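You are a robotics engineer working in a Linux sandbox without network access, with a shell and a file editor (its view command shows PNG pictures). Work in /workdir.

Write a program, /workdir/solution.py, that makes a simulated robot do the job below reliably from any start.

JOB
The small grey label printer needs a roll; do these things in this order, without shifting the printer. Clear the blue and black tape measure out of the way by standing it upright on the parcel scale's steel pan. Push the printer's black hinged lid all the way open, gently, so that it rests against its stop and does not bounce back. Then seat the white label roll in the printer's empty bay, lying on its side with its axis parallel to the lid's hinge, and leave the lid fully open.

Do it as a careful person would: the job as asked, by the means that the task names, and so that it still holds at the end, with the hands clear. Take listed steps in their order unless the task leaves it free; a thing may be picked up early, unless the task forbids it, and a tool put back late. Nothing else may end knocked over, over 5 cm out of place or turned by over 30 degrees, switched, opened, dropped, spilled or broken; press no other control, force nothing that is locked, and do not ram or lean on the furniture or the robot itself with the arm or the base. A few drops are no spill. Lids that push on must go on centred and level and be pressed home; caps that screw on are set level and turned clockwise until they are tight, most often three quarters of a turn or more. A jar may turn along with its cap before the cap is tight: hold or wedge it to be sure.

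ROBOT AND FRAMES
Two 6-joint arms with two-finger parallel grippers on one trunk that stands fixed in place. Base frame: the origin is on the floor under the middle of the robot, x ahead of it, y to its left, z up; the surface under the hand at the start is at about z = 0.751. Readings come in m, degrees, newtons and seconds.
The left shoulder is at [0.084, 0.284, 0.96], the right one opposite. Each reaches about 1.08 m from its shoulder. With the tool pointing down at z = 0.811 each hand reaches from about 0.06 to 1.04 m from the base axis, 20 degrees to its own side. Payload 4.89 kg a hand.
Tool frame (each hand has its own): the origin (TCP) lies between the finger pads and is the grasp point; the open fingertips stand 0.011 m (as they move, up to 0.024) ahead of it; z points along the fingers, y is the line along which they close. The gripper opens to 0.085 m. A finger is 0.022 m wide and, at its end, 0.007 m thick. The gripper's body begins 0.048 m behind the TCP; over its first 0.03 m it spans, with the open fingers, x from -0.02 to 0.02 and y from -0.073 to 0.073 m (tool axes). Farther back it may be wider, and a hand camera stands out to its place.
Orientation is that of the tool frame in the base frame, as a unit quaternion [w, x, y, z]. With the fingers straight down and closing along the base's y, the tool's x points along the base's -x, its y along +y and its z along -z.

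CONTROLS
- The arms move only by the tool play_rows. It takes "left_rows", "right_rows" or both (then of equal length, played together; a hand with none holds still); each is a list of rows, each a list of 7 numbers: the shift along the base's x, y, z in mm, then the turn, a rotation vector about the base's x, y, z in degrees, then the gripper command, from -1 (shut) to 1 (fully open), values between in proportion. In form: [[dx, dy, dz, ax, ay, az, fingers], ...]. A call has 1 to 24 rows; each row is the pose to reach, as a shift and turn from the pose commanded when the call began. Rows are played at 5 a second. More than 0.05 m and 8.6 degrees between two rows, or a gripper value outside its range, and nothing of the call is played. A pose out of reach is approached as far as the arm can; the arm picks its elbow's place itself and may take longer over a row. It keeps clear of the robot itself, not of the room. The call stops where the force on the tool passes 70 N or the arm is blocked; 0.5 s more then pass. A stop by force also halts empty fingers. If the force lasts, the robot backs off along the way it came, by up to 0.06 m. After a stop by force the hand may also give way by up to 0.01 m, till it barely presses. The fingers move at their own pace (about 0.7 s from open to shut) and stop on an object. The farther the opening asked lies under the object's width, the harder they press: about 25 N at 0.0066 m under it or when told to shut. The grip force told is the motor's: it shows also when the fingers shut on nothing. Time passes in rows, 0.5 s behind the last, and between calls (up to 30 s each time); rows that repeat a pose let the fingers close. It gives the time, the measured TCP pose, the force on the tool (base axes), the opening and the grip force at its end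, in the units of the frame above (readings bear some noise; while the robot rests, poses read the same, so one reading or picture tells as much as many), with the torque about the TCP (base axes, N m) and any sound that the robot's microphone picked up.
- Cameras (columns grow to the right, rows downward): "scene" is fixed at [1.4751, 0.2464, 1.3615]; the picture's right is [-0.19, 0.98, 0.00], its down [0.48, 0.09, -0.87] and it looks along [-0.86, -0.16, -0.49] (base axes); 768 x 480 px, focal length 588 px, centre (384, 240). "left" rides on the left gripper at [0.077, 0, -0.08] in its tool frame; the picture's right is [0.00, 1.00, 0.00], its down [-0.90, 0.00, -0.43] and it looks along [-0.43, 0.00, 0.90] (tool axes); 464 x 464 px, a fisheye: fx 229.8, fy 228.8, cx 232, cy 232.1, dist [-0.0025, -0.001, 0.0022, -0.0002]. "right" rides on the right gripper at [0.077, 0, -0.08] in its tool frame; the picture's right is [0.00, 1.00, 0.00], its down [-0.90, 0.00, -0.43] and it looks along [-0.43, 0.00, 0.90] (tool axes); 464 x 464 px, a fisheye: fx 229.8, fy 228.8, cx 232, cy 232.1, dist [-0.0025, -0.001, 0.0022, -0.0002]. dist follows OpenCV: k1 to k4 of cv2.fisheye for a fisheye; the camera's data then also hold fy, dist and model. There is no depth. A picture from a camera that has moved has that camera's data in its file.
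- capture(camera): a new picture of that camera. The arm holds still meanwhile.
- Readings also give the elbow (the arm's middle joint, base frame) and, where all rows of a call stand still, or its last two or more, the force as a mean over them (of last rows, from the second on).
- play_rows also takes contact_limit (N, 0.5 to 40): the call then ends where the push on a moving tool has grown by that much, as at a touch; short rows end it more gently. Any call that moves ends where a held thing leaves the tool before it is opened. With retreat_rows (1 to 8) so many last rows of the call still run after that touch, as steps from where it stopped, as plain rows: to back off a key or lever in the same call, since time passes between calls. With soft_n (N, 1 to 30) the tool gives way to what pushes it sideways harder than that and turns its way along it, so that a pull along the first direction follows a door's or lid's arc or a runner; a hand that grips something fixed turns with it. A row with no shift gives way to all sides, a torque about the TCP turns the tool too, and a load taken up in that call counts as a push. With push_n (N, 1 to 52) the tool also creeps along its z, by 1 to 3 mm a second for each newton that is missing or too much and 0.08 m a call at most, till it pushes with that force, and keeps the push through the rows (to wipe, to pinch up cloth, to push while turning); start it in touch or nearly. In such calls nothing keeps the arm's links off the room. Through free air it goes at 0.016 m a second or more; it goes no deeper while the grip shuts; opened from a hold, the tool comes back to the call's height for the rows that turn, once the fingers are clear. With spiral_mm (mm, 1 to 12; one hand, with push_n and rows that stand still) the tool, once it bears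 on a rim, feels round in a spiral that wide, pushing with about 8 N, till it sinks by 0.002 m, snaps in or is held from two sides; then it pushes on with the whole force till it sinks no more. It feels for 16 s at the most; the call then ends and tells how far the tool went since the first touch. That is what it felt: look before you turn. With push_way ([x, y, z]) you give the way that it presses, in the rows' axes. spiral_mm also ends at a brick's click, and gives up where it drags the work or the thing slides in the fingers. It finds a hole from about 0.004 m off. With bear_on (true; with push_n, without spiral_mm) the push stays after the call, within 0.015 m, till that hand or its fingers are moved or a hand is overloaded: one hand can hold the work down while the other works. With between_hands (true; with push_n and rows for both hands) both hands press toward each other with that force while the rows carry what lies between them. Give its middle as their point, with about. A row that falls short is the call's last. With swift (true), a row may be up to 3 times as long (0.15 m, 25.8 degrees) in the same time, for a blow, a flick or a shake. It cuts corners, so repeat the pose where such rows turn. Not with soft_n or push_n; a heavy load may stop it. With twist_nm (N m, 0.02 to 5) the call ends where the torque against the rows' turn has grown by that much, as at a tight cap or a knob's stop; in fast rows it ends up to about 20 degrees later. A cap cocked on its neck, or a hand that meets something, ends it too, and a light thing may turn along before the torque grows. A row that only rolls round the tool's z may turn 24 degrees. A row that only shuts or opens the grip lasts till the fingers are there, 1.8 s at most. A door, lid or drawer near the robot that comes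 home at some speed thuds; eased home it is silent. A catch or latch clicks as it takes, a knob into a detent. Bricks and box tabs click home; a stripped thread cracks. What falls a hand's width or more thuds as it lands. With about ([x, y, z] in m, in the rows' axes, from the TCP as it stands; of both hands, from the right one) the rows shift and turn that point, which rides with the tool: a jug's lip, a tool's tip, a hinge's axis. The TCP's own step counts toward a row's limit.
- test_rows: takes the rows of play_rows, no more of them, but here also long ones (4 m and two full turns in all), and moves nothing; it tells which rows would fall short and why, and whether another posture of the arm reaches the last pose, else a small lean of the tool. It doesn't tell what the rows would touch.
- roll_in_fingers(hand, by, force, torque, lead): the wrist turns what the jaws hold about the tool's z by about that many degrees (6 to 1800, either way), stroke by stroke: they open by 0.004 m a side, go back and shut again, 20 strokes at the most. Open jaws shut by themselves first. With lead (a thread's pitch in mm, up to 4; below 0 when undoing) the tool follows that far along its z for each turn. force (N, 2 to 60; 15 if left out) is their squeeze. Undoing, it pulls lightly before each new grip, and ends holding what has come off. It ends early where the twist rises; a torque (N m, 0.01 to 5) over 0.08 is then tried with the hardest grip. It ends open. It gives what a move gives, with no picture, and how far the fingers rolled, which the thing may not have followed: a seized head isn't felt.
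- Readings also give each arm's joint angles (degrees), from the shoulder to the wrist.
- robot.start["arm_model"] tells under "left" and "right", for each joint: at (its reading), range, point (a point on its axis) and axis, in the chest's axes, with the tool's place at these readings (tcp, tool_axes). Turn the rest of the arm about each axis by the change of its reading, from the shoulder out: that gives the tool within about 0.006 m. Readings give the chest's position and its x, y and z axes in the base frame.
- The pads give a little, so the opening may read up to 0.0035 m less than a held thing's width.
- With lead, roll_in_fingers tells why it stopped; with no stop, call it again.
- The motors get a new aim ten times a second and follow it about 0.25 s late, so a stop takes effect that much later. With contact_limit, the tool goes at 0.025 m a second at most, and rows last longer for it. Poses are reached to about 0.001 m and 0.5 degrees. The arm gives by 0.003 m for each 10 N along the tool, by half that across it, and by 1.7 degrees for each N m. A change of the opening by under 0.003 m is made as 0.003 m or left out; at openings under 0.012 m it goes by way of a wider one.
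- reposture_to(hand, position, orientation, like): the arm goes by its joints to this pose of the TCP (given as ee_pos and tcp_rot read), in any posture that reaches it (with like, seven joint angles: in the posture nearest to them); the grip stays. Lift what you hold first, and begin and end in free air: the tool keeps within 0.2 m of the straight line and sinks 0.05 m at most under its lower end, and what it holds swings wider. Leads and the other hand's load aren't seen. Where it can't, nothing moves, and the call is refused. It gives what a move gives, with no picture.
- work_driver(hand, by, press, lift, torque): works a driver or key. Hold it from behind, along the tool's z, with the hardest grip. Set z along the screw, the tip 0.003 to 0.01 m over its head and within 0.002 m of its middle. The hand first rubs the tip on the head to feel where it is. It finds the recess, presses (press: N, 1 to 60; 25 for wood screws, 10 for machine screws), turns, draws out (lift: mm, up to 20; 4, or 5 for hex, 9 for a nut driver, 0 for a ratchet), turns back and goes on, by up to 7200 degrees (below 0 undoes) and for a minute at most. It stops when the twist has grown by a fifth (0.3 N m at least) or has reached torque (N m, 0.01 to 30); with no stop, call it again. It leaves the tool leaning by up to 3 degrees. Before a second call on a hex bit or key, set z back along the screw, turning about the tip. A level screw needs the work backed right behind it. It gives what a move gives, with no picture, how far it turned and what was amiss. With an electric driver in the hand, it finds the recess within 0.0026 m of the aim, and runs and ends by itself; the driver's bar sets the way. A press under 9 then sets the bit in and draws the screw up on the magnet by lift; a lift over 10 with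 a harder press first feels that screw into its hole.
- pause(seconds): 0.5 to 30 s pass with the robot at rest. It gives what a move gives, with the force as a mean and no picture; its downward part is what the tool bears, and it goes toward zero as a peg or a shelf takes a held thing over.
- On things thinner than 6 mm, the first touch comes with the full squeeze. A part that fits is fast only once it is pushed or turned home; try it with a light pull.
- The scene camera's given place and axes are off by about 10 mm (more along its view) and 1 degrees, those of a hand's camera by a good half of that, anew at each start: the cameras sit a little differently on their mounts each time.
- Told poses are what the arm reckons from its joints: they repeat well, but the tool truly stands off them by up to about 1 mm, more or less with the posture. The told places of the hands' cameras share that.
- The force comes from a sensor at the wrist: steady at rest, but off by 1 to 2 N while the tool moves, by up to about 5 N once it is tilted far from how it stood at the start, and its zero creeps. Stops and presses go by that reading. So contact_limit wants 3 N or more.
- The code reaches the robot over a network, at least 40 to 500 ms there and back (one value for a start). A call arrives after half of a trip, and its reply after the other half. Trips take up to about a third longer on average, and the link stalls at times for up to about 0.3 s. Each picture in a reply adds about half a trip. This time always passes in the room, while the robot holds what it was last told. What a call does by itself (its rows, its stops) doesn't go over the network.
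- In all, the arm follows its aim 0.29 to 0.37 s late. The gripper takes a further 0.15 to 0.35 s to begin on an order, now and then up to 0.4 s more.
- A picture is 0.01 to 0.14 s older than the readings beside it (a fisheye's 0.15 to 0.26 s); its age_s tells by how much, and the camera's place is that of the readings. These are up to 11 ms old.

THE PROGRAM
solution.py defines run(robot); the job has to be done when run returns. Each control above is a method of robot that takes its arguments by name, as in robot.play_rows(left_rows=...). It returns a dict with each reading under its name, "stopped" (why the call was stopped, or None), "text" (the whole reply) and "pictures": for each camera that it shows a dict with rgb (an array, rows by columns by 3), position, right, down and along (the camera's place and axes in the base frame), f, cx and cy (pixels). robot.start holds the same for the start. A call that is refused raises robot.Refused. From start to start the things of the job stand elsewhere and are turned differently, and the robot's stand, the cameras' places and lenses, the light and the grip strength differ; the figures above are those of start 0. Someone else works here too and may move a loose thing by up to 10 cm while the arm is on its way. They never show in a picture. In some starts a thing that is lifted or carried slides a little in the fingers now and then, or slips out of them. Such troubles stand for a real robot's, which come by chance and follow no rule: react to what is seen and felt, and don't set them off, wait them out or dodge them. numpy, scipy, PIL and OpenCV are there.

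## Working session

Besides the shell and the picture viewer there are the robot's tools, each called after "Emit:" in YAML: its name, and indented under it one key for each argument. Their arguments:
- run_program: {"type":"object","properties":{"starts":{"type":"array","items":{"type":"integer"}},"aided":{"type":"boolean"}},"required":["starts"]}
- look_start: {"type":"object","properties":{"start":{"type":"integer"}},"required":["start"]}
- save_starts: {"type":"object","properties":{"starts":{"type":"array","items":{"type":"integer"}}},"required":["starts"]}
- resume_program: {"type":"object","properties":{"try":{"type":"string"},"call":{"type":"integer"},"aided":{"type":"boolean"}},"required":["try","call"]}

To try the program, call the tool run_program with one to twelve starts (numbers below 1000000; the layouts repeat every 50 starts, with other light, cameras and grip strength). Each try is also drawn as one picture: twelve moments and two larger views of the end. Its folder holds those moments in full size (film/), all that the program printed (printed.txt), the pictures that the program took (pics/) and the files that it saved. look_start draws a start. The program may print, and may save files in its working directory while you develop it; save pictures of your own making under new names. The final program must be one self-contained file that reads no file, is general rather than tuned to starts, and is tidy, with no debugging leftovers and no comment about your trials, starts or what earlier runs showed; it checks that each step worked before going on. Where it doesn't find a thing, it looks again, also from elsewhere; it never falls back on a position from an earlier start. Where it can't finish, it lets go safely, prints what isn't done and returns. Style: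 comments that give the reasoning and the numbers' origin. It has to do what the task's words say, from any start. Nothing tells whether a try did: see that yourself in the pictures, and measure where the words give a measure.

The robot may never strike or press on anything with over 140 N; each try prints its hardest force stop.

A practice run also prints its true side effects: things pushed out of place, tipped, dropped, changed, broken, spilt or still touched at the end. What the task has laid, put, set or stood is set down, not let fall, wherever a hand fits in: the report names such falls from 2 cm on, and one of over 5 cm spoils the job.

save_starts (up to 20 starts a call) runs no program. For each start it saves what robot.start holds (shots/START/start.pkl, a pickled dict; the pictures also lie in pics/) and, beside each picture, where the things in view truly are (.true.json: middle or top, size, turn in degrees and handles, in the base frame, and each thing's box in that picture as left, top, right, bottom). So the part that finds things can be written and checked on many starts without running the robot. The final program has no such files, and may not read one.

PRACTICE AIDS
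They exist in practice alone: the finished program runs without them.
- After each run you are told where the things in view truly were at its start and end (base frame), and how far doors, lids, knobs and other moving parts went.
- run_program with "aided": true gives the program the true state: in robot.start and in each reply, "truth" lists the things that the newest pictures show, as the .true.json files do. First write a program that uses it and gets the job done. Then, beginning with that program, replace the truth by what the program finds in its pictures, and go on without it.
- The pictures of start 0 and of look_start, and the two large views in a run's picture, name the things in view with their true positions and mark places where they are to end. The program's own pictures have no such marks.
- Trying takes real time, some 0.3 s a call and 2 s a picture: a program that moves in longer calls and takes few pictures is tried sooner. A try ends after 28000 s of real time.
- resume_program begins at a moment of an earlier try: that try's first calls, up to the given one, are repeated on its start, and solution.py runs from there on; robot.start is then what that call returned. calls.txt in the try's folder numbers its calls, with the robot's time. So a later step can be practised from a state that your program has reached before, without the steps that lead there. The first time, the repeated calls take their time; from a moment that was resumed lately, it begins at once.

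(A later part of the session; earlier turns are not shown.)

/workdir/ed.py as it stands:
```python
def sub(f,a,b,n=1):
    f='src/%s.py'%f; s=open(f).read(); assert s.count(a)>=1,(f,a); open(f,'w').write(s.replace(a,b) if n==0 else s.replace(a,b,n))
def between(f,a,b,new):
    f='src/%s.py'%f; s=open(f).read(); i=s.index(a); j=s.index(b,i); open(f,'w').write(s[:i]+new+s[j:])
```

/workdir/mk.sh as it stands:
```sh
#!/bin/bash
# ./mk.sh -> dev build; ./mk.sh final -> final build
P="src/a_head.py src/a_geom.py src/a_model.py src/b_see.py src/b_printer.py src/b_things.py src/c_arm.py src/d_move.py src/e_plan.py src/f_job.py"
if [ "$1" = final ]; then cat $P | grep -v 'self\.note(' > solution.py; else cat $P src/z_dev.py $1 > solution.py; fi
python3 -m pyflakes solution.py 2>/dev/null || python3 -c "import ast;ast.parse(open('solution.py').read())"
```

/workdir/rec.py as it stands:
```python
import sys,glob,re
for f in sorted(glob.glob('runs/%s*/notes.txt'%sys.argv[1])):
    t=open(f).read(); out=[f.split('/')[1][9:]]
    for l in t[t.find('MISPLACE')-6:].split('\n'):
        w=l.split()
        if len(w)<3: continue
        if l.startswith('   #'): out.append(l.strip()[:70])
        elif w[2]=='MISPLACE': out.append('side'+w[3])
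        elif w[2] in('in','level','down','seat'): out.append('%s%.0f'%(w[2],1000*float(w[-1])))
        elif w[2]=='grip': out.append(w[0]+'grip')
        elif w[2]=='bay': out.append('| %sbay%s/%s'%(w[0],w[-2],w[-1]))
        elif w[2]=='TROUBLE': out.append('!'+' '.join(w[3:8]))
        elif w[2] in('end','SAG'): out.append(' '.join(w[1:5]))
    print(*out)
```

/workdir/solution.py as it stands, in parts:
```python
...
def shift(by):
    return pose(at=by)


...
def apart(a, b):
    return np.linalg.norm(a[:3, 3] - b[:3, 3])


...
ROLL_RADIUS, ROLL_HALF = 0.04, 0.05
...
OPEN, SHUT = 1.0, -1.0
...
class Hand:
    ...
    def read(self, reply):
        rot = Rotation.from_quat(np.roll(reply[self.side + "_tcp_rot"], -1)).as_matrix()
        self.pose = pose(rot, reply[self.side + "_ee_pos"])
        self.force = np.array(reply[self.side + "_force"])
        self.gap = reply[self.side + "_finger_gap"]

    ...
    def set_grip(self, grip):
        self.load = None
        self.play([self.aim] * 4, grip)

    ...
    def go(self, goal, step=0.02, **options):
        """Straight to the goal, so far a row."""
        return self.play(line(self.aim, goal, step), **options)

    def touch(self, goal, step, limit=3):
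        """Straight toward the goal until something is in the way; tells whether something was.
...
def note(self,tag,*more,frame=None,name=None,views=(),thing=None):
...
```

Emit:
run_program:
  starts: [57,52,64,68,81]
  aided: true

```text
start 57: the program ran to its end; ended at 730 s after 265 calls; force stops 0; side effects: none; picture: runs/056_start57/film.png
truly, at the start (base frame, m): tape measure middle [0.844, 0.201, 0.916], turned -88.0 degrees; scale platter top [0.724, -0.129, 0.819], turned 179.0 degrees; printer lid middle [0.842, 0.201, 0.877], turned to -0.0 degrees (shut 0.0, open 100.0); label roll middle [0.367, -0.183, 0.798], turned -86.0 degrees; bench lamp switch middle [0.46, 0.422, 1.152], turned to 8.0 degrees (shut -8.0, open 8.0); print button middle [0.727, 0.241, 0.886], slid to -0.0 (shut 0.0, open 0.003); printer switch middle [0.731, 0.151, 0.886], turned to -8.0 degrees (shut -8.0, open 8.0); scale switch middle [0.6, 0.037, 0.807], turned to 8.0 degrees (shut -8.0, open 8.0); cleaning rag middle [0.339, 0.3, 0.76], its own corners [[0.198, 0.341, 0.759], [0.2, 0.338, 0.761], [0.455, 0.384, 0.761], [0.455, 0.385, 0.759]], 52% lying open; label printer middle [0.76, 0.197, 0.822], turned -88.0 degrees; tare button middle [0.665, 0.036, 0.807], slid to -0.0 (shut 0.0, open 0.003); label printer plug middle [0.774, 0.435, 0.831], turned 2.0 degrees
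truly, at the end (base frame, m): tape measure middle [0.721, -0.13, 0.853], turned -142.0 degrees; scale platter top [0.724, -0.129, 0.819], turned 179.0 degrees; printer lid middle [0.915, 0.206, 0.937], turned to 100.0 degrees (shut 0.0, open 100.0); label roll middle [0.838, 0.202, 0.817], turned 93.0 degrees; bench lamp switch middle [0.46, 0.422, 1.152], turned to 8.0 degrees (shut -8.0, open 8.0); long carton flap middle [0.638, -0.669, 1.06], turned to 120.0 degrees (shut 0.0, open 120.0); daylight lamp box middle [0.525, -0.489, 0.871], turned -83.0 degrees; daylight lamp box middle [0.534, -0.623, 0.871], turned -92.0 degrees; daylight lamp box middle [0.522, -0.354, 0.871], turned -88.0 degrees; short carton flap middle [0.775, -0.399, 1.056], turned to 120.0 degrees (shut 0.0, open 120.0)
truly, parts that move: printer lid turns from 0 (shut) to 100 (open) degrees: -0 at the start, -0 to 100 on the way, 100 at the end; bench lamp switch turns from -8 (shut) to 8 (open) degrees: 8 at the start, 8 to 8 on the way, 8 at the end; print button slides from 0 (shut) to 3 (open) mm: -0 at the start, -0 to -0 on the way, -0 at the end; printer switch turns from -8 (shut) to 8 (open) degrees: -8 at the start, -8 to -8 on the way, -8 at the end; scale switch turns from -8 (shut) to 8 (open) degrees: 8 at the start, 8 to 8 on the way, 8 at the end; tare button slides from 0 (shut) to 3 (open) mm: -0 at the start, -0 to -0 on the way, -0 at the end; long carton flap turns from 0 (shut) to 120 (open) degrees: 120 at the start, 120 to 120 on the way, 120 at the end; short carton flap turns from 0 (shut) to 120 (open) degrees: 120 at the start, 120 to 120 on the way, 120 at the end

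start 52: the program ran to its end; ended at 625 s after 212 calls; force stops 0; side effects: none; picture: runs/056_start52/film.png
truly, at the start (base frame, m): tape measure middle [0.857, 0.166, 0.904], turned -92.0 degrees; scale platter top [0.791, -0.162, 0.808], turned -92.0 degrees; printer lid middle [0.856, 0.166, 0.866], turned to -0.0 degrees (shut 0.0, open 100.0); label roll middle [0.502, -0.071, 0.787], turned -41.0 degrees; bench lamp switch middle [0.491, 0.417, 1.14], turned to 8.0 degrees (shut -8.0, open 8.0); short carton flap middle [0.742, -0.426, 1.044], turned to 120.0 degrees (shut 0.0, open 120.0); daylight lamp box middle [0.493, -0.361, 0.86], turned -92.0 degrees; print button middle [0.744, 0.215, 0.874], slid to -0.0 (shut 0.0, open 0.003); printer switch middle [0.741, 0.125, 0.874], turned to -8.0 degrees (shut -8.0, open 8.0); tare button middle [0.625, -0.218, 0.795], slid to -0.0 (shut 0.0, open 0.003); cleaning rag middle [0.362, 0.305, 0.748], its own corners [[0.224, 0.356, 0.748], [0.226, 0.353, 0.749], [0.484, 0.379, 0.75], [0.484, 0.381, 0.748]], 52% lying open; scale switch middle [0.623, -0.283, 0.795], turned to 8.0 degrees (shut -8.0, open 8.0); daylight lamp box middle [0.486, -0.496, 0.86], turned -87.0 degrees; label printer middle [0.774, 0.169, 0.81], turned -92.0 degrees
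truly, at the end (base frame, m): tape measure middle [0.785, -0.156, 0.841], turned -150.0 degrees; scale platter top [0.791, -0.162, 0.808], turned -92.0 degrees; printer lid middle [0.929, 0.165, 0.926], turned to 100.0 degrees (shut 0.0, open 100.0); label roll middle [0.852, 0.17, 0.806], turned -92.0 degrees; bench lamp switch middle [0.491, 0.417, 1.14], turned to 8.0 degrees (shut -8.0, open 8.0); long carton flap middle [0.584, -0.685, 1.049], turned to 120.0 degrees (shut 0.0, open 120.0); short carton flap middle [0.742, -0.426, 1.044], turned to 120.0 degrees (shut 0.0, open 120.0); daylight lamp box middle [0.486, -0.496, 0.86], turned -87.0 degrees; daylight lamp box middle [0.484, -0.631, 0.86], turned -96.0 degrees; daylight lamp box middle [0.493, -0.361, 0.86], turned -92.0 degrees
truly, parts that move: printer lid turns from 0 (shut) to 100 (open) degrees: -0 at the start, -0 to 100 on the way, 100 at the end; bench lamp switch turns from -8 (shut) to 8 (open) degrees: 8 at the start, 8 to 8 on the way, 8 at the end; short carton flap turns from 0 (shut) to 120 (open) degrees: 120 at the start, 120 to 120 on the way, 120 at the end; print button slides from 0 (shut) to 3 (open) mm: -0 at the start, -0 to -0 on the way, -0 at the end; printer switch turns from -8 (shut) to 8 (open) degrees: -8 at the start, -8 to -8 on the way, -8 at the end; tare button slides from 0 (shut) to 3 (open) mm: -0 at the start, -0 to -0 on the way, -0 at the end; scale switch turns from -8 (shut) to 8 (open) degrees: 8 at the start, 8 to 8 on the way, 8 at the end; long carton flap turns from 0 (shut) to 120 (open) degrees: 120 at the start, 120 to 120 on the way, 120 at the end

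start 64: the program ran to its end; ended at 665 s after 221 calls; force stops 0; side effects: none; picture: runs/056_start64/film.png
truly, at the start (base frame, m): tape measure middle [0.846, 0.19, 0.899], turned -88.0 degrees; scale platter top [0.802, -0.158, 0.802], turned -88.0 degrees; printer lid middle [0.845, 0.19, 0.86], turned to -0.0 degrees (shut 0.0, open 100.0); label roll middle [0.261, -0.136, 0.781], turned 163.0 degrees; bench lamp switch middle [0.464, 0.414, 1.135], turned to 8.0 degrees (shut -8.0, open 8.0); print button middle [0.73, 0.23, 0.868], slid to -0.0 (shut 0.0, open 0.003); printer switch middle [0.733, 0.141, 0.869], turned to -8.0 degrees (shut -8.0, open 8.0); daylight lamp box middle [0.52, -0.362, 0.854], turned -88.0 degrees
truly, at the end (base frame, m): tape measure middle [0.797, -0.152, 0.836], turned -146.0 degrees; scale platter top [0.802, -0.158, 0.802], turned -88.0 degrees; printer lid middle [0.918, 0.192, 0.92], turned to 100.0 degrees (shut 0.0, open 100.0); label roll middle [0.84, 0.192, 0.8], turned -88.0 degrees; bench lamp switch middle [0.464, 0.414, 1.135], turned to 8.0 degrees (shut -8.0, open 8.0); long carton flap middle [0.634, -0.679, 1.043], turned to 120.0 degrees (shut 0.0, open 120.0); daylight lamp box middle [0.523, -0.497, 0.854], turned -83.0 degrees; short carton flap middle [0.773, -0.409, 1.038], turned to 120.0 degrees (shut 0.0, open 120.0); daylight lamp box middle [0.52, -0.362, 0.854], turned -88.0 degrees; daylight lamp box middle [0.531, -0.632, 0.854], turned -92.0 degrees
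truly, parts that move: printer lid turns from 0 (shut) to 100 (open) degrees: -0 at the start, -0 to 100 on the way, 100 at the end; bench lamp switch turns from -8 (shut) to 8 (open) degrees: 8 at the start, 8 to 8 on the way, 8 at the end; print button slides from 0 (shut) to 3 (open) mm: -0 at the start, -0 to -0 on the way, -0 at the end; printer switch turns from -8 (shut) to 8 (open) degrees: -8 at the start, -8 to -8 on the way, -8 at the end; long carton flap turns from 0 (shut) to 120 (open) degrees: 120 at the start, 120 to 120 on the way, 120 at the end; short carton flap turns from 0 (shut) to 120 (open) degrees: 120 at the start, 120 to 120 on the way, 120 at the end; tare button slides from 0 (shut) to 3 (open) mm: -0 at the start, -0 to -0 on the way, -0 at the end; long carton flap turns from 0 (shut) to 120 (open) degrees: 120 at the start, 120 to 120 on the way, 120 at the end

start 68: the program ran to its end; ended at 693 s after 247 calls; force stops 0; side effects: none; picture: runs/056_start68/film.png
truly, at the start (base frame, m): tape measure middle [0.89, 0.089, 0.905], turned -95.0 degrees; scale platter top [0.806, -0.235, 0.809], turned -95.0 degrees; printer lid middle [0.889, 0.089, 0.866], turned to -0.0 degrees (shut 0.0, open 100.0); label roll middle [0.477, -0.08, 0.788], turned 11.0 degrees; bench lamp switch middle [0.539, 0.359, 1.141], turned to 8.0 degrees (shut -8.0, open 8.0); print button middle [0.78, 0.144, 0.875], slid to -0.0 (shut 0.0, open 0.003); short carton flap middle [0.742, -0.496, 1.045], turned to 120.0 degrees (shut 0.0, open 120.0); daylight lamp box middle [0.497, -0.418, 0.861], turned -95.0 degrees; printer switch middle [0.772, 0.054, 0.875], turned to -8.0 degrees (shut -8.0, open 8.0); cleaning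 rag middle [0.404, 0.255, 0.749], its own corners [[0.269, 0.314, 0.749], [0.27, 0.311, 0.75], [0.53, 0.322, 0.75], [0.53, 0.324, 0.749]], 52% lying open; tare button middle [0.637, -0.282, 0.796], slid to -0.0 (shut 0.0, open 0.003); scale switch middle [0.631, -0.347, 0.796], turned to 8.0 degrees (shut -8.0, open 8.0)
truly, at the end (base frame, m): tape measure middle [0.805, -0.231, 0.842], turned 146.0 degrees; scale platter top [0.806, -0.235, 0.809], turned -95.0 degrees; printer lid middle [0.962, 0.085, 0.927], turned to 100.0 degrees (shut 0.0, open 100.0); label roll middle [0.885, 0.094, 0.807], turned 86.0 degrees; long carton flap middle [0.57, -0.746, 1.05], turned to 120.0 degrees (shut 0.0, open 120.0); short carton flap middle [0.742, -0.496, 1.045], turned to 120.0 degrees (shut 0.0, open 120.0); daylight lamp box middle [0.483, -0.552, 0.861], turned -90.0 degrees; daylight lamp box middle [0.497, -0.418, 0.861], turned -95.0 degrees; daylight lamp box middle [0.473, -0.687, 0.861], turned -99.0 degrees
truly, parts that move: printer lid turns from 0 (shut) to 100 (open) degrees: -0 at the start, -0 to 100 on the way, 100 at the end; bench lamp switch turns from -8 (shut) to 8 (open) degrees: 8 at the start, 8 to 8 on the way, 8 at the end; print button slides from 0 (shut) to 3 (open) mm: -0 at the start, -0 to -0 on the way, -0 at the end; short carton flap turns from 0 (shut) to 120 (open) degrees: 120 at the start, 120 to 120 on the way, 120 at the end; printer switch turns from -8 (shut) to 8 (open) degrees: -8 at the start, -8 to -8 on the way, -8 at the end; tare button slides from 0 (shut) to 3 (open) mm: -0 at the start, -0 to -0 on the way, -0 at the end; scale switch turns from -8 (shut) to 8 (open) degrees: 8 at the start, 8 to 8 on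 the way, 8 at the end; long carton flap turns from 0 (shut) to 120 (open) degrees: 120 at the start, 120 to 120 on the way, 120 at the end

start 81: the program ran to its end; ended at 668 s after 232 calls; force stops 0; side effects: none; picture: runs/056_start81/film.png
truly, at the start (base frame, m): tape measure middle [0.876, 0.244, 0.916], turned -84.0 degrees; scale platter top [0.855, -0.09, 0.82], turned -84.0 degrees; printer lid middle [0.874, 0.243, 0.877], turned to -0.0 degrees (shut 0.0, open 100.0); label roll middle [0.475, -0.131, 0.799], turned 167.0 degrees; bench lamp switch middle [0.479, 0.441, 1.152], turned to 8.0 degrees (shut -8.0, open 8.0); daylight lamp box middle [0.588, -0.329, 0.872], turned -84.0 degrees
truly, at the end (base frame, m): tape measure middle [0.859, -0.089, 0.853], turned -164.0 degrees; scale platter top [0.855, -0.09, 0.82], turned -84.0 degrees; printer lid middle [0.947, 0.251, 0.938], turned to 100.0 degrees (shut 0.0, open 100.0); label roll middle [0.87, 0.245, 0.818], turned 96.0 degrees; long carton flap middle [0.723, -0.637, 1.061], turned to 120.0 degrees (shut 0.0, open 120.0); daylight lamp box middle [0.6, -0.464, 0.872], turned -79.0 degrees; daylight lamp box middle [0.617, -0.598, 0.872], turned -88.0 degrees; daylight lamp box middle [0.588, -0.329, 0.872], turned -84.0 degrees
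truly, parts that move: printer lid turns from 0 (shut) to 100 (open) degrees: -0 at the start, -0 to 100 on the way, 100 at the end; bench lamp switch turns from -8 (shut) to 8 (open) degrees: 8 at the start, 8 to 8 on the way, 8 at the end; long carton flap turns from 0 (shut) to 120 (open) degrees: 120 at the start, 120 to 120 on the way, 120 at the end; printer switch turns from -8 (shut) to 8 (open) degrees: -8 at the start, -8 to -8 on the way, -8 at the end; print button slides from 0 (shut) to 3 (open) mm: -0 at the start, -0 to -0 on the way, -0 at the end; tare button slides from 0 (shut) to 3 (open) mm: -0 at the start, -0 to -0 on the way, -0 at the end; long carton flap turns from 0 (shut) to 120 (open) degrees: 120 at the start, 120 to 120 on the way, 120 at the end; long carton flap turns from 0 (shut) to 120 (open) degrees: -0.2 at the start, -0.2 to -0.2 on the way, -0.2 at the end
```

```bash
cd /workdir && python3 rec.py 056
```

```text
52 side1 seat10 seat11 seat9 #111 ['stopped in row 5 (left hand): the held thing left the tool'] !the load has slipped out | #120bay38/0 in2 level1 level1 | #138bay92/0 #144grip 421s SAG lid 100.0 433s SAG lid 100.0 down56 #167grip #169 ['heard: thud', "stopped in row 6 (left hand): the force on the t !the load has slipped out #184grip seat0 | #199bay52/1 625s end lid 100.0
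57 side-1 seat-0 | #116bay37/0 in1 in1 #125 ['stopped in row 5 (left hand): the held thing left the tool'] level1 level0 | #137bay42/0 in0 in1 in4 | #158bay43/0 in1 in0 in4 level1 level18 | #183bay46/0 in0 in1 in2 level1 level1 | #207bay59/0 #213grip 572s SAG lid 100.0 down4 #236grip seat-0 | #252bay57/1 730s end lid 100.0
64 side1 seat0 | #111bay34/0 in1 level1 level0 | #128bay91/0 #134grip 395s SAG lid 100.0 404s SAG lid 100.0 408s SAG lid 100.0 down60 !the roll has moved lid #170grip 514s SAG lid 100.0 down3 #193grip seat0 | #208bay155/1 664s end lid 100.0
68 side-1 seat0 | #122bay121/0 in1 #127 ['stopped in row 3 (left hand): the held thing left the tool'] in3 level1 level16 | #143bay122/0 in1 in1 #151 ['stopped in row 4 (left hand): the held thing left the tool'] in4 level1 level17 | #167bay121/0 in0 in0 in2 level2 level0 | #191bay117/0 #197grip down4 #218grip seat0 | #234bay159/1 693s end lid 100.0
81 side1 seat0 | #112bay36/0 in1 level0 level1 | #129bay91/0 #135grip 395s SAG lid 100.0 down56 #159grip 457s SAG lid 100.0 #162 ['stopped in row 3 (left hand): the held thing left the tool'] !the load has slipped out #180grip 514s SAG lid 100.0 down2 #203grip seat0 | #219bay80/1 668s end lid 100.0
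```

```bash
cd /workdir && cat > e_tmp.py <<'EOF'
from ed import *
between('f_job','            held = hand.gap > 2','        hand.go(hand.aim @ shift(-0.06','''            if hand.gap > 2 * ROLL_RADIUS - 0.0015:
                hand.touch(aside @ up, 0.004, 6)
                self.note("level", apart(hand.pose, aside @ up))
                hand.touch(over, 0.001)  # a harder push on a guide would turn the printer
                self.note("level", apart(hand.pose, over))
                break
            hand.set_grip(OPEN)
        hand.set_grip(OPEN)
''')
EOF
python3 e_tmp.py && cp -r src src_v11 && ./mk.sh final && cp solution.py final_v3.py && awk 'length>140{print FNR": "length}' solution.py; wc solution.py; grep -n "note(\|truth\|open(\|pickle\|print(" solution.py; python3 -m pyflakes solution.py; sed -n 1,85p solution.py
```

```text
 1497 10356 78761 solution.py
1490:            print("Giving up: %s. Not done: %s." % (trouble, "; ".join(name for name, _ in steps if name in undone)))
"""Loads the label printer: the tape measure onto the scale, the lid open, the roll into the bay.

The printer is found by its two coloured keys and measured with a hand camera from several sides,
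which also shows how that camera sits. The nearer arm does all the work. Every step begins with a
look: if that shows it done, the next one follows; if not, it is tried from what is seen. So a
thing that was moved or has slipped out is simply found and taken again.
"""
import contextlib
import functools
import itertools

import cv2
import numpy as np
from scipy import ndimage, optimize
from scipy.spatial.transform import Rotation

X, Y, Z = np.eye(3)


# ---------------------------------------------------------------- geometry

def unit(v):
    return v / np.maximum(np.linalg.norm(v, axis=-1, keepdims=True), 1e-12)


def pose(rot=np.eye(3), at=(0, 0, 0)):
    out = np.eye(4)
    out[:3, :3], out[:3, 3] = rot, at
    return out


def shift(by):
    return pose(at=by)


def turn(axis, degrees):
    return pose(Rotation.from_rotvec(np.radians(degrees) * np.asarray(axis, float)).as_matrix())


def raised(by, place):
    return shift(by * Z) @ place


def about(point, rotation):
    return shift(point) @ rotation @ shift(-np.asarray(point))


def apply(frame, points):
    return np.asarray(points, float) @ frame[:3, :3].T + frame[:3, 3]


def placed(frames, points):
    """The points in each of many frames."""
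    return points @ frames[:, :3, :3].transpose(0, 2, 1) + frames[:, None, :3, 3]


def inverse(frame):
    return np.linalg.inv(frame)


def apart(a, b):
    return np.linalg.norm(a[:3, 3] - b[:3, 3])


def turn_between(a, b):
    """Rotation vector (degrees, base axes) that takes pose a's attitude to pose b's."""
    return Rotation.from_matrix(b[:3, :3] @ a[:3, :3].T).as_rotvec(degrees=True)


def line(a, b, step=0.04, step_turn=7.0):
    """Poses on the straight way from a (left out) to b."""
    by, rot = b[:3, 3] - a[:3, 3], turn_between(a, b)
    n = int(max(np.linalg.norm(by) / step, np.linalg.norm(rot) / step_turn)) + 1
    return [pose((turn(rot, k / n) @ a)[:3, :3], a[:3, 3] + by * k / n) for k in range(1, n + 1)]


def box_gap(points, frame, box):
    """Distance of points from a box (x0, x1, y0, y1, z0, z1) in that frame; below 0 inside."""
    local = (points - frame[:3, 3]) @ frame[:3, :3]
    out = np.maximum(np.array(box[0::2]) - local, local - np.array(box[1::2]))
    return np.linalg.norm(np.maximum(out, 0), axis=-1) + np.minimum(out.max(-1), 0)


# ---------------------------------------------------------------- the things and their sizes
# Sizes (m) are measured from hand camera pictures and by touch. The printer's frame has its origin
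python3.13: No module named pyflakes
```

```bash
cd /workdir && cat src/b_see.py src/b_printer.py; sed -n 1,103p src/b_things.py
```

```text
# ---------------------------------------------------------------- pictures

class Quirks:
    """What is learnt about a camera on the way."""

    def __init__(self):
        self.mount = np.zeros(6)  # how it sits off its told place: turn and shift, in its own axes
        self.white = np.ones(3)  # the colour that it gives to white


class View:
    """A picture with its camera."""

    def __init__(self, picture, quirks):
        self.quirks = quirks
        self.rgb = np.asarray(picture["rgb"], np.float32)
        self.smooth = cv2.GaussianBlur(self.rgb, (0, 0), 0.8)
        axes = np.array([picture[k] for k in ("right", "down", "along")]).T
        self.told = pose(Rotation.from_matrix(axes).as_matrix(), picture["position"])
        self.focal = np.array([picture["f"], picture.get("fy", picture["f"])])
        self.centre = np.array([picture["cx"], picture["cy"]]) - 0.5
        self.dist = picture["dist"] if picture.get("model") == "fisheye" else None

    @property
    def camera(self):
        mount = self.quirks.mount
        return self.told @ pose(Rotation.from_rotvec(mount[:3]).as_matrix(), mount[3:])

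    @property
    def eye(self):
        return self.camera[:3, 3]

    def _stretch(self, angle):
        return 1 + sum(k * angle ** (2 * n + 2) for n, k in enumerate(self.dist))

    def project(self, points):
        camera = self.camera
        local = (points - camera[:3, 3]) @ camera[:3, :3]
        if self.dist is None:
            scale = 1 / np.maximum(local[..., 2:], 1e-3)
        else:
            off = np.linalg.norm(local[..., :2], axis=-1, keepdims=True) + 1e-12
            angle = np.arctan2(off, local[..., 2:])
            scale = angle * self._stretch(angle) / off
        return self.centre + self.focal * scale * local[..., :2]

    def rays(self, pixels):
        flat = (np.asarray(pixels, float) - self.centre) / self.focal
        off = np.linalg.norm(flat, axis=-1, keepdims=True) + 1e-12
        angle = np.arctan(off) if self.dist is None else off / self._stretch(off / self._stretch(off))
        return np.concatenate([flat / off * np.sin(angle), np.cos(angle)], -1) @ self.camera[:3, :3].T

    def on_level(self, pixels, height):
        """Where the pixels' rays meet the level plane at that height."""
        rays, eye = self.rays(pixels), self.eye
        return eye + rays * (height - eye[2]) / np.minimum(rays[..., 2:], -1e-3)

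    def inside(self, pixels):
        """Whether the pixels show the room, and neither the lens's rim nor the gripper."""
        rows, columns = self.rgb.shape[:2]
        ok = (pixels > 1).all(-1) & (pixels < (columns - 2, rows - 2)).all(-1)
        if self.dist is None:
            return ok
        across, down = np.moveaxis((pixels - self.centre) / self.focal, -1, 0)
        gripper = down > np.where(abs(across) > 0.3, 0.17, 0.63)  # the open fingers, and the palm between them
        return ok & ~gripper & (np.hypot(across, down) < 1.03)

    def sample(self, pixels, image=None):
        image = self.smooth if image is None else image
        at = np.moveaxis(pixels[..., ::-1], -1, 0)
        if image.ndim == 2:
            return ndimage.map_coordinates(image, at, order=1, mode="nearest")
        return np.stack([self.sample(pixels, image[..., k]) for k in range(image.shape[2])], -1)

    def colour(self, points):
        return self.sample(self.project(points))

    def tint(self, channel):
        """How far that colour channel stands over the other two, as a share of it."""
        image = self.smooth / self.quirks.white
        return (image[..., channel] - np.delete(image, channel, -1).max(-1)) / (image[..., channel] + 15)


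def blobs(mask, least):
    """The middles and areas (pixels) of the convex hulls of the mask's patches."""
    found = []
    for outline in cv2.findContours(mask.astype(np.uint8), cv2.RETR_LIST, cv2.CHAIN_APPROX_NONE)[0]:
        m = cv2.moments(cv2.convexHull(outline))
        if m["m00"] >= least and cv2.contourArea(outline, oriented=True) <= 0:  # not a hole
            found.append((np.array([m["m10"], m["m01"]]) / m["m00"], m["m00"]))
    return found


def grid(xs, ys, z):
    return np.array([(x, y, z) for x in xs for y in ys])


def contrast(view, image, inner, outer):
    """By what share the image is brighter at the inner points than at the outer ones; 0 where out of sight."""
    pixels = view.project(np.array([inner, outer]))
    levels = view.sample(pixels, image)
    return (levels[0] - levels[1]) / (levels.max(0) + 40) * view.inside(pixels[1])


def find_edge(view, image, points, darkward, reach):
    """Near each of a row of points: the pixel where the image falls most steeply, going darkward.

    Also tells which of them are sure, and the image's level on the bright side.
    """
    pixels = view.project(points)
    normal = unit(np.gradient(pixels, axis=0)[:, ::-1] * (1, -1))
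    normal *= np.sign(((view.project(points + 0.001 * darkward) - pixels) * normal).sum(-1, keepdims=True))
    offsets = np.arange(-reach - 1, reach + 1.01, 0.25)
    track = pixels[:, None] + offsets[:, None] * normal[:, None]
    level = view.sample(track, image)
    fall = -4 * ndimage.gaussian_filter1d(level, 2.5, axis=1, order=1, mode="nearest")
    peak = fall.argmax(1)
    sure = (fall.max(1) > 0.035 * level[:, 0] + 1) & (abs(offsets[peak]) < reach) & view.inside(track).all(1)
    return track[np.arange(len(peak)), peak], sure, level[:, 0]


def line_misses(view, ends, pixels):
    """By how many pixels these lie off the straight line through the two points."""
    return view.rays(pixels) @ unit(np.cross(*(ends - view.eye))) * view.focal[0]

# ---------------------------------------------------------------- finding the printer and the scale

MOUNT_SPREAD = np.array([0.008] * 3 + [0.005] * 3)  # how far off a hand camera may sit (rad, m)
KEYS = np.array([(-0.175, -0.045, 0.0095), (-0.175, 0.045, 0.009)])  # the red switch, the green button
SCALE_SWITCH = np.array([0.127, -0.164, -0.011])  # red as well; from the pan's middle


def key_blobs(view):
    return blobs(view.tint(0) > 0.27, 3), blobs(view.tint(1) > 0.085, 3)


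def spot_printer(view, height=BENCH_Z + HINGE_UP):
    """The printer's frame at that height, and its merit (0 if it is not seen).

    Of all red and green blobs that lie the right distance apart, that pair counts which sits on a
    white top before a dark lid.
    """
    top = np.r_[grid((-0.145, -0.135), np.linspace(-0.065, 0.065, 7), TOP_Z), grid((-0.19, -0.175, -0.16), (-0.012, 0, 0.012), TOP_Z)]
    lid = grid((-0.10, -0.07, -0.04), (-0.06, -0.03, 0, 0.03, 0.06), TOP_Z)
    places = [[view.on_level(c, height + key[2]) for c, _ in found] for found, key in zip(key_blobs(view), KEYS)]
    best = None, 0
    for red, green in itertools.product(*places):
        ratio = complex(*(green - red)[:2]) / complex(*(KEYS[1] - KEYS[0])[:2])
        if abs(abs(ratio) - 1) > 0.155:
            continue
        frame = shift((red + green) / 2) @ turn(Z, np.angle(ratio, deg=True)) @ shift(-KEYS.mean(0))
        light, shade = (view.colour(apply(frame, points)) for points in (top, lid))
        level = np.percentile(light.min(-1), 75)
        merit = min(np.mean((light.min(-1) > 0.68 * light.max(-1)) & (light.min(-1) > max(0.75 * level, 50))),
                    np.mean(shade.mean(-1) < 0.7 * level))
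        if merit > max(best[1], 0.55):
            best = frame, merit
    return best


def top_colour(view, printer):
    """How white looks in this view."""
    return np.median(view.colour(apply(printer, grid([-0.14], np.linspace(-0.06, 0.06, 7), TOP_Z))), 0)


def spot_pan(view, height):
    """Of all pans that have their switch on a red blob: that whose bright steel shows the most of
    its outline, and the share that it shows."""
    rim = np.r_[grid(PAN[0:2], np.linspace(-0.11, 0.11, 8), 0), grid(np.linspace(-0.165, 0.165, 12), PAN[2:4], 0)]
    outward = 0.015 * np.trunc(rim / (PAN[1], PAN[3], 1))
    turns = np.array([turn(Z, yaw) @ shift(-SCALE_SWITCH) for yaw in range(0, 360, 2)])
    best = None, 0
    for middle, _ in key_blobs(view)[0]:
        frames = shift(view.on_level(middle, height + SCALE_SWITCH[2])) @ turns
        brighter = contrast(view, view.smooth.min(-1), placed(frames, rim - outward), placed(frames, rim + outward))
        shares = np.minimum(brighter / 0.3, 1).mean(1)
        if shares.max() > best[1]:
            best = frames[shares.argmax()], shares.max()
    return best


def printer_marks(view, frame, slack):
    """What a view shows of the printer within slack (m) of that frame: its keys and its white top's edges."""
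    scale = view.focal[0] / np.linalg.norm(apply(frame, KEYS.mean(0)) - view.eye)
    keys = []
    for key, found in zip(KEYS, key_blobs(view)):
        at = view.project(apply(frame, key))
        near = [(area, c) for c, area in found if np.linalg.norm(c - at) < scale * (slack + 0.004) + 1]
        if near and view.inside(at + 0.018 * scale * unit(at - view.centre)):
            keys.append((key, max(near, key=lambda n: n[0])[1]))
    outline = grid((TOP_FRONT, TOP_REAR), (-TOP_HALF, TOP_HALF), TOP_Z)[[0, 2, 3, 1]]
    edges = []
    if slack < 0.01:
        for a, b in zip(outline, np.roll(outline, -1, 0)):
            points = apply(frame, np.linspace(a, b, 16)[1:-1])
            outward = frame[:3, :3] @ np.cross(unit(b - a), Z)
            pixels, sure, bright = find_edge(view, view.smooth.min(-1), points, outward, max(slack * scale, 2.5))
            sure &= bright > 0.7 * np.percentile(bright, 80)  # not where something hides the white
            if sure.sum() > 3:
                edges.append((a, b, pixels[sure]))
    return keys, edges


def printer_misses(view, frame, marks):
    """By how many pixels the marks miss a printer that stands in that frame."""
    keys, edges = marks
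    out = [1.5 * (view.project(apply(frame, key)) - pixel) for key, pixel in keys]
    out += [line_misses(view, apply(frame, [a, b]), pixels) for a, b, pixels in edges]
    return np.concatenate(out) if out else np.zeros(0)


def fit_printer(views, frame, free):
    """Refines the printer's frame, looking for its marks ever nearer to where they are due.

    free picks what may change, of: the camera's mount (0 to 5; changed in place), the printer's
    height (6), place (7, 8) and turn (9). Also tells how many marks then fit to within a pixel.
    """
    mount = views[0].quirks.mount
    first = np.r_[mount, np.zeros(4)]

    def moved(values):
        state = first.copy()
        state[free] = values
        mount[:] = state[:6]
        return frame @ shift(state[[7, 8, 6]]) @ turn(Z, 100 * state[9])

    def misses(values, marks):
        trial = moved(values)
        return np.concatenate([printer_misses(view, trial, shown) for view, shown in zip(views, marks)])

    def costs(change, marks, leniency):  # marks far off count less, and what the marks leave open stays as it is
        off = misses(values + change, marks)
        return np.r_[off / (1 + off ** 2) ** leniency, 0.5 * mount / MOUNT_SPREAD, 10 * change]

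    values = first[free]
    for slack, leniency in ((0.02, 0.25), (0.007, 0.35), (0.004, 0.4), (0.002, 0.4)):
        marks = [printer_marks(view, moved(values), slack) for view in views]
        values = values + optimize.least_squares(costs, 0 * values, args=(marks, leniency), x_scale=0.004, max_nfev=40).x
    return moved(values), np.sum(abs(misses(values, marks)) < 1)


# ---------------------------------------------------------------- finding the loose things and the lid

ROUND = np.radians(np.arange(0, 360, 15))
# Stages of a search: how many tries, and how far they scatter (m, degrees).
ROUGH = (500, 0.016, 180), (150, 0.008, 14), (150, 0.005, 9), (150, 0.003, 5)
TUMBLED = (5000, 0.014, 100), (2000, 0.008, 25), (1500, 0.005, 15), (1000, 0.004, 10), (500, 0.003, 7)
TWIN = (100, 0.002, 8), (100, 0.002, 6), (100, 0.0015, 4)
FINE = (150, 0.004, 7), (150, 0.003, 5), (150, 0.002, 3), (150, 0.0012, 2), (150, 0.0007, 1.2), (150, 0.0004, 0.7)


def corners(box):
    return np.array(list(itertools.product(box[0:2], box[2:4], box[4:6])))


def outline_contrast(view, image, bodies, margin):
    """For each convex body (given by its corners): the contrast across its outline, a margin (m) to either side."""
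    rays = bodies - view.eye
    middle = rays.mean(1, keepdims=True)
    ahead, distance = unit(middle), np.linalg.norm(middle, axis=-1, keepdims=True)
    rays = rays * distance / np.maximum((rays * ahead).sum(-1, keepdims=True), 0.01)
    right = unit(np.cross(view.camera[:3, 1], ahead))
    ways = np.cos(ROUND)[:, None] * right + np.sin(ROUND)[:, None] * np.cross(ahead, right)
    hull = np.take_along_axis(rays, (ways @ rays.transpose(0, 2, 1)).argmax(-1)[..., None], 1)
    sides = np.roll(hull, -1, 1) - hull
    points = view.eye + hull + np.linspace(0.1, 0.9, 4)[:, None, None, None] * sides
    outward = unit(np.cross(sides, ahead)) * np.maximum(margin, 1.5 * distance / view.focal[0])  # edges are 3 pixels soft
    return np.average(contrast(view, image, points - outward, points + outward).mean(0), 1, np.linalg.norm(sides, axis=-1))


def lid_angle(view, printer):
    """The angle at which the lid's outline is darkest and greyest against its surroundings, and its face nowhere white."""
    angles, image = np.arange(0, LID_STOP + 6, 0.5), view.smooth / view.quirks.white
    frames = np.array([printer @ turn(Y, angle) for angle in angles])
    face = view.colour(placed(frames, grid(np.linspace(-0.11, -0.01, 9), np.linspace(-0.078, 0.078, 13), 0))).min(-1)
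    brighter = outline_contrast(view, 2 * image.max(-1) - image.min(-1), placed(frames, corners(LID)), 0.003)
    return angles[np.argmin(brighter + 0.5 * np.mean(face > 0.55 * np.median(top_colour(view, printer)), 1))]


class Thing:
    """A loose thing, found by trying out frames for its model in the pictures.

    Each kind tells which pixels have its colour and how high its middle rests, rates frames against
    each other, and gives a frame its merit, where 1 is just good enough. floor tells the height of
    what lies under a point; without it the thing may hang or lean in any way.
    """

    axis = np.zeros(3)  # about which a turn changes nothing, if it has one

    def refine(self, views, frames, stages, floor=None):
        """Shifts and turns one frame or several at random, ever less, going on from the best tries each time."""
        dice = np.random.default_rng(0)
        frames = frames.reshape(-1, 4, 4)
        for count, spread, swing in stages:
            tries = frames[np.arange(count) % len(frames)]
            shifts, turns = dice.normal(size=(2, count, 3)) * (np.arange(count) >= len(frames))[:, None]
            tries[:, :3, 3] += spread * shifts
            turns, idle = swing * turns * (Z if floor else 1), tries[:, :3, :3] @ self.axis
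            turns -= idle * (idle * turns).sum(1, keepdims=True)
            tries[:, :3, :3] = Rotation.from_rotvec(turns, degrees=True).as_matrix() @ tries[:, :3, :3]
            if floor:
                tries[:, 2, 3] = floor(tries[:, :3, 3]) + self.height(frames[0])
            frames = tries[np.argsort(-sum(self.rate(view, tries, spread) for view in views))[:6 + count // 70]]
        return frames[0]

    def seeds(self, views, floor, around, within):
        """Points in space at which all views show a patch of its colour and of about its size."""
        steps = np.arange(-within - 0.06, within + 0.06, 0.004)
        points = np.stack(np.meshgrid(steps, steps, [0.04] if len(views) == 1 else np.arange(0.03, 0.14, 0.015)), -1)
        near = np.linalg.norm(points[..., :2], axis=-1) < within
        points[..., :2] += around[:2]
        points[..., 2] += floor(points)
        patch = np.inf
        for view in views:
            pixels = view.project(points)
            plan = view.sample(pixels, self.colour(view)) * view.inside(pixels)
            patch = np.minimum(patch, ndimage.gaussian_filter(plan, (4, 4, 0)) - ndimage.gaussian_filter(plan, (12, 12, 0)))
        peaks = (patch == ndimage.maximum_filter(patch, (15, 15, 5))) & (patch > max(1e-3, 0.1 * patch[near].max())) & near
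        return points[peaks][np.argsort(-patch[peaks])[:6 // len(views)]]

    def spot(self, views, floor, around, within):
        """Its frame, if the views show it no farther than that from a point; else None."""
        seeds = self.seeds(views, floor, around, within)

        def merit(frame):
            merits = [self.merit(view, frame) for view in views]
            return min(np.mean(merits), 1.6 * min(merits))

        def rating(frame):
            return sum(self.rate(view, frame[None], 0.002)[0] for view in views)

        frames = [self.refine(views, shift(seed) @ rest, ROUGH, floor) for seed in seeds for rest in self.rests]
        frames = [self.refine(views, frame, FINE, floor) for frame in sorted(frames, key=merit)[-3:]]
        if len(views) == 1:
            return max((f for f in frames if merit(f) >= 0.8), key=merit, default=None)
        found = [(rating(f), f) for f in frames]
        for seed in seeds:
            leaning = self.refine(views, shift(seed), TUMBLED)
            leaning = self.refine(views, max((self.refine(views, leaning @ twin, TWIN) for twin in self.twins), key=rating), FINE)
            found.append((0.85 * rating(leaning), leaning))  # free to move in more ways, it has to fit clearly better
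        return max((f for f in found if merit(f[1]) >= 1), key=lambda f: f[0], default=(0, None))[1]
```

```bash
cd /workdir && cat src/c_arm.py
```

```text
# ---------------------------------------------------------------- the arm's shape and reach

# Balls (x, y, z, radius; tool frame) that cover the open gripper, and then its camera and the last wrist link.
GRIPPER_BALLS = ([(x, y, 0.005, 0.0065) for x in (-0.005, 0.005) for y in (-0.046, 0.046)]
                 + [(0, y, z, r) for y in (-0.052, 0.052) for z, r in ((-0.014, 0.012), (-0.045, 0.024), (-0.075, 0.024))]
                 + [(0, 0, -0.07, 0.03)])
HAND_BALLS = np.array(GRIPPER_BALLS + [(0.085, 0, -0.095, 0.026), (-0.04, 0, -0.105, 0.034)]
                      + [(0, 0, z, 0.043) for z in (-0.11, -0.15, -0.19, -0.23, -0.26)])


class Arm:
    """Closed-form kinematics of one arm, in the elbow-up posture that it starts in.

    Three parallel joints swing in an upright plane that the first joint aims; the wrist stands
    out sideways from that plane. All lengths and signs are read from the robot's arm model.
    """

    def __init__(self, start, side):
        model = start["arm_model"][side]
        used = [0, 1, 3, 4, 5, 6]  # the third entry is a dummy joint
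        point = np.array(model["point"])[used] + start["chest position"]
        axis = np.array(model["axis"])[used]
        across = axis[1]
        self.limits = np.array(model["range"])[used]
        self.base = point[0]
        self.sense = np.sign(axis[0, 2])  # the two arms are mirror images
        self.out = (point - self.base) @ across
        flat = point - np.outer(self.out, across)
        self.upper, self.fore = np.linalg.norm(np.diff(flat[1:4], axis=0), axis=1)
        self.wrist = abs((point[5] - point[4]) @ axis[4])
        self.hand = abs((np.array(model["tcp"]) + start["chest position"] - point[4]) @ axis[5])
        self.padding = 0.0  # added to the links' thickness

    def _plane(self, tcp, tool_z):
        """Heading of the arm's plane, its normal, and the direction of the middle wrist link."""
        centre = tcp - self.hand * tool_z - self.base
        span = np.maximum(np.hypot(centre[:, 0], centre[:, 1]), abs(self.out[4]) + 1e-6)
        heading = np.arctan2(centre[:, 1], centre[:, 0]) - np.arcsin(self.out[4] / span)
        across = np.stack([-np.sin(heading), np.cos(heading), 0 * heading], -1)
        return centre, heading, across, unit(np.cross(tool_z, across))

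    def solve(self, poses):
        """For tool poses: joint angles, degrees left to the nearest limit, and covering balls."""
        poses = np.asarray(poses).reshape(-1, 4, 4)
        tool_x, tool_y, tool_z, tcp = (poses[:, :3, k] for k in range(4))
        centre, heading, across, link = self._plane(tcp, tool_z)
        ahead = np.cross(across, Z)
        inner = centre - self.wrist * link
        r, h = (inner * ahead).sum(-1), inner[:, 2]
        cos_elbow = (r * r + h * h - self.upper ** 2 - self.fore ** 2) / (2 * self.upper * self.fore)
        bend = np.arccos(np.clip(cos_elbow, -1, 1))
        lean = np.arctan2(r, h) - np.arctan2(self.fore * np.sin(bend), self.upper + self.fore * np.cos(bend))
        q = np.degrees(np.stack([
            self.sense * heading, lean, bend,
            lean + bend + np.arctan2(link[:, 2], (link * ahead).sum(-1)),
            np.arccos(np.clip(self.sense * (tool_z * across).sum(-1), -1, 1)),
            self.sense * np.arctan2((tool_y * link).sum(-1), -(tool_x * link).sum(-1))], -1))
        spare = np.minimum(q - self.limits[:, 0], self.limits[:, 1] - q).min(-1)
        # The wrist is singular where the tool lies along the plane's normal: keep 20 degrees off.
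        spare = np.minimum(spare, np.minimum(q[:, 4], 180 - q[:, 4]) - 20)
        spare = np.minimum(spare, q[:, 3] - 20)  # below that the hand folds back under the forearm
        spare = np.where(np.hypot(centre[:, 0], centre[:, 1]) > 0.22, spare, -90)

        elbow = self.base + self.upper * (np.sin(lean)[:, None] * ahead + np.cos(lean)[:, None] * Z)
        wrist2 = self.base + inner
        wrist1 = wrist2 + (self.out[3] - self.out[4]) * across
        outward = -np.sign(self.out[4]) * across
        balls = [(self.base + t * (elbow - self.base) + self.out[1] * across, 0.062) for t in np.linspace(0, 1, 7)]
        forearm = np.linspace(0, 1, 21)
        girth = np.interp(forearm, (0.15, 0.2, 0.65, 0.8), (0.06, 0.039, 0.039, 0.064))  # a tube with a collar at each end
        balls += zip(elbow + forearm[:, None, None] * (wrist1 - elbow), girth)
        balls += [((wrist1 + wrist2) / 2, 0.042), (wrist2 + 0.04 * link, 0.042)]
        caps = wrist1 + 0.035 * outward, wrist2 - 0.025 * link, self.base + centre - 0.025 * tool_z  # of the wrist's joints
        balls += zip(caps, (0.062, 0.058, 0.058))
        hand = np.einsum("nij,kj->nki", poses[:, :3, :3], HAND_BALLS[:, :3]) + tcp[:, None]
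        centres = np.concatenate([hand, np.stack([c for c, _ in balls], 1)], 1)
        return q, spare, centres, np.r_[HAND_BALLS[:, 3], [radius + self.padding for _, radius in balls]]

    def sweep(self, a, b, step=0.04):
        """Poses from a to b: the TCP goes straight and the last joint never passes its end stop."""
        rolls = self.solve([a, b])[0][:, 5] * self.sense
        t = np.linspace(0, 1, 121)[:, None]
        tcp = a[:3, 3] + t * (b[:3, 3] - a[:3, 3])
        tool_z = unit(a[:3, 2] + t * (b[:3, 2] - a[:3, 2]))
        way = self.rolled(tcp, tool_z, rolls[0] + t[:, 0] * (rolls[1] - rolls[0]))
        turns = Rotation.from_matrix(way[1:, :3, :3] @ way[:-1, :3, :3].transpose(0, 2, 1)).magnitude()
        effort = np.cumsum(np.maximum(np.degrees(turns) / 6.0, np.linalg.norm(np.diff(tcp, axis=0), axis=1) / step))
        marks = np.linspace(0, effort[-1], int(effort[-1]) + 2)[1:-1]
        return list(way[np.searchsorted(effort, marks) + 1]) + [b]

    def rolled(self, tcp, tool_z, roll):
        """Tool poses from their places, directions and last joint angles."""
        link = self._plane(tcp, tool_z)[3]
        roll = np.radians(roll)[:, None]
        tool_x = -np.cos(roll) * link - np.sin(roll) * np.cross(tool_z, link)
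        out = np.tile(np.eye(4), (len(tcp), 1, 1))
        out[:, :3] = np.stack([tool_x, np.cross(tool_z, tool_x), tool_z, tcp], -1)
        return out
```

```bash
cd /workdir && python3 - <<'EOF'
import ast,re,collections
s=open('solution.py').read(); t=ast.parse(s)
st=collections.Counter(); ld=collections.Counter()
for n in ast.walk(t):
    if isinstance(n,ast.Name): (st if isinstance(n.ctx,ast.Store) else ld)[n.id]+=1
    elif isinstance(n,ast.Attribute): (st if isinstance(n.ctx,ast.Store) else ld)[n.attr]+=1
    elif isinstance(n,(ast.FunctionDef,ast.ClassDef)): st[n.name]+=1
print('unused',[k for k in st if k not in ld])
EOF
cmp solution.py final_v3.py
```

```text
unused ['__init__', '_']
```

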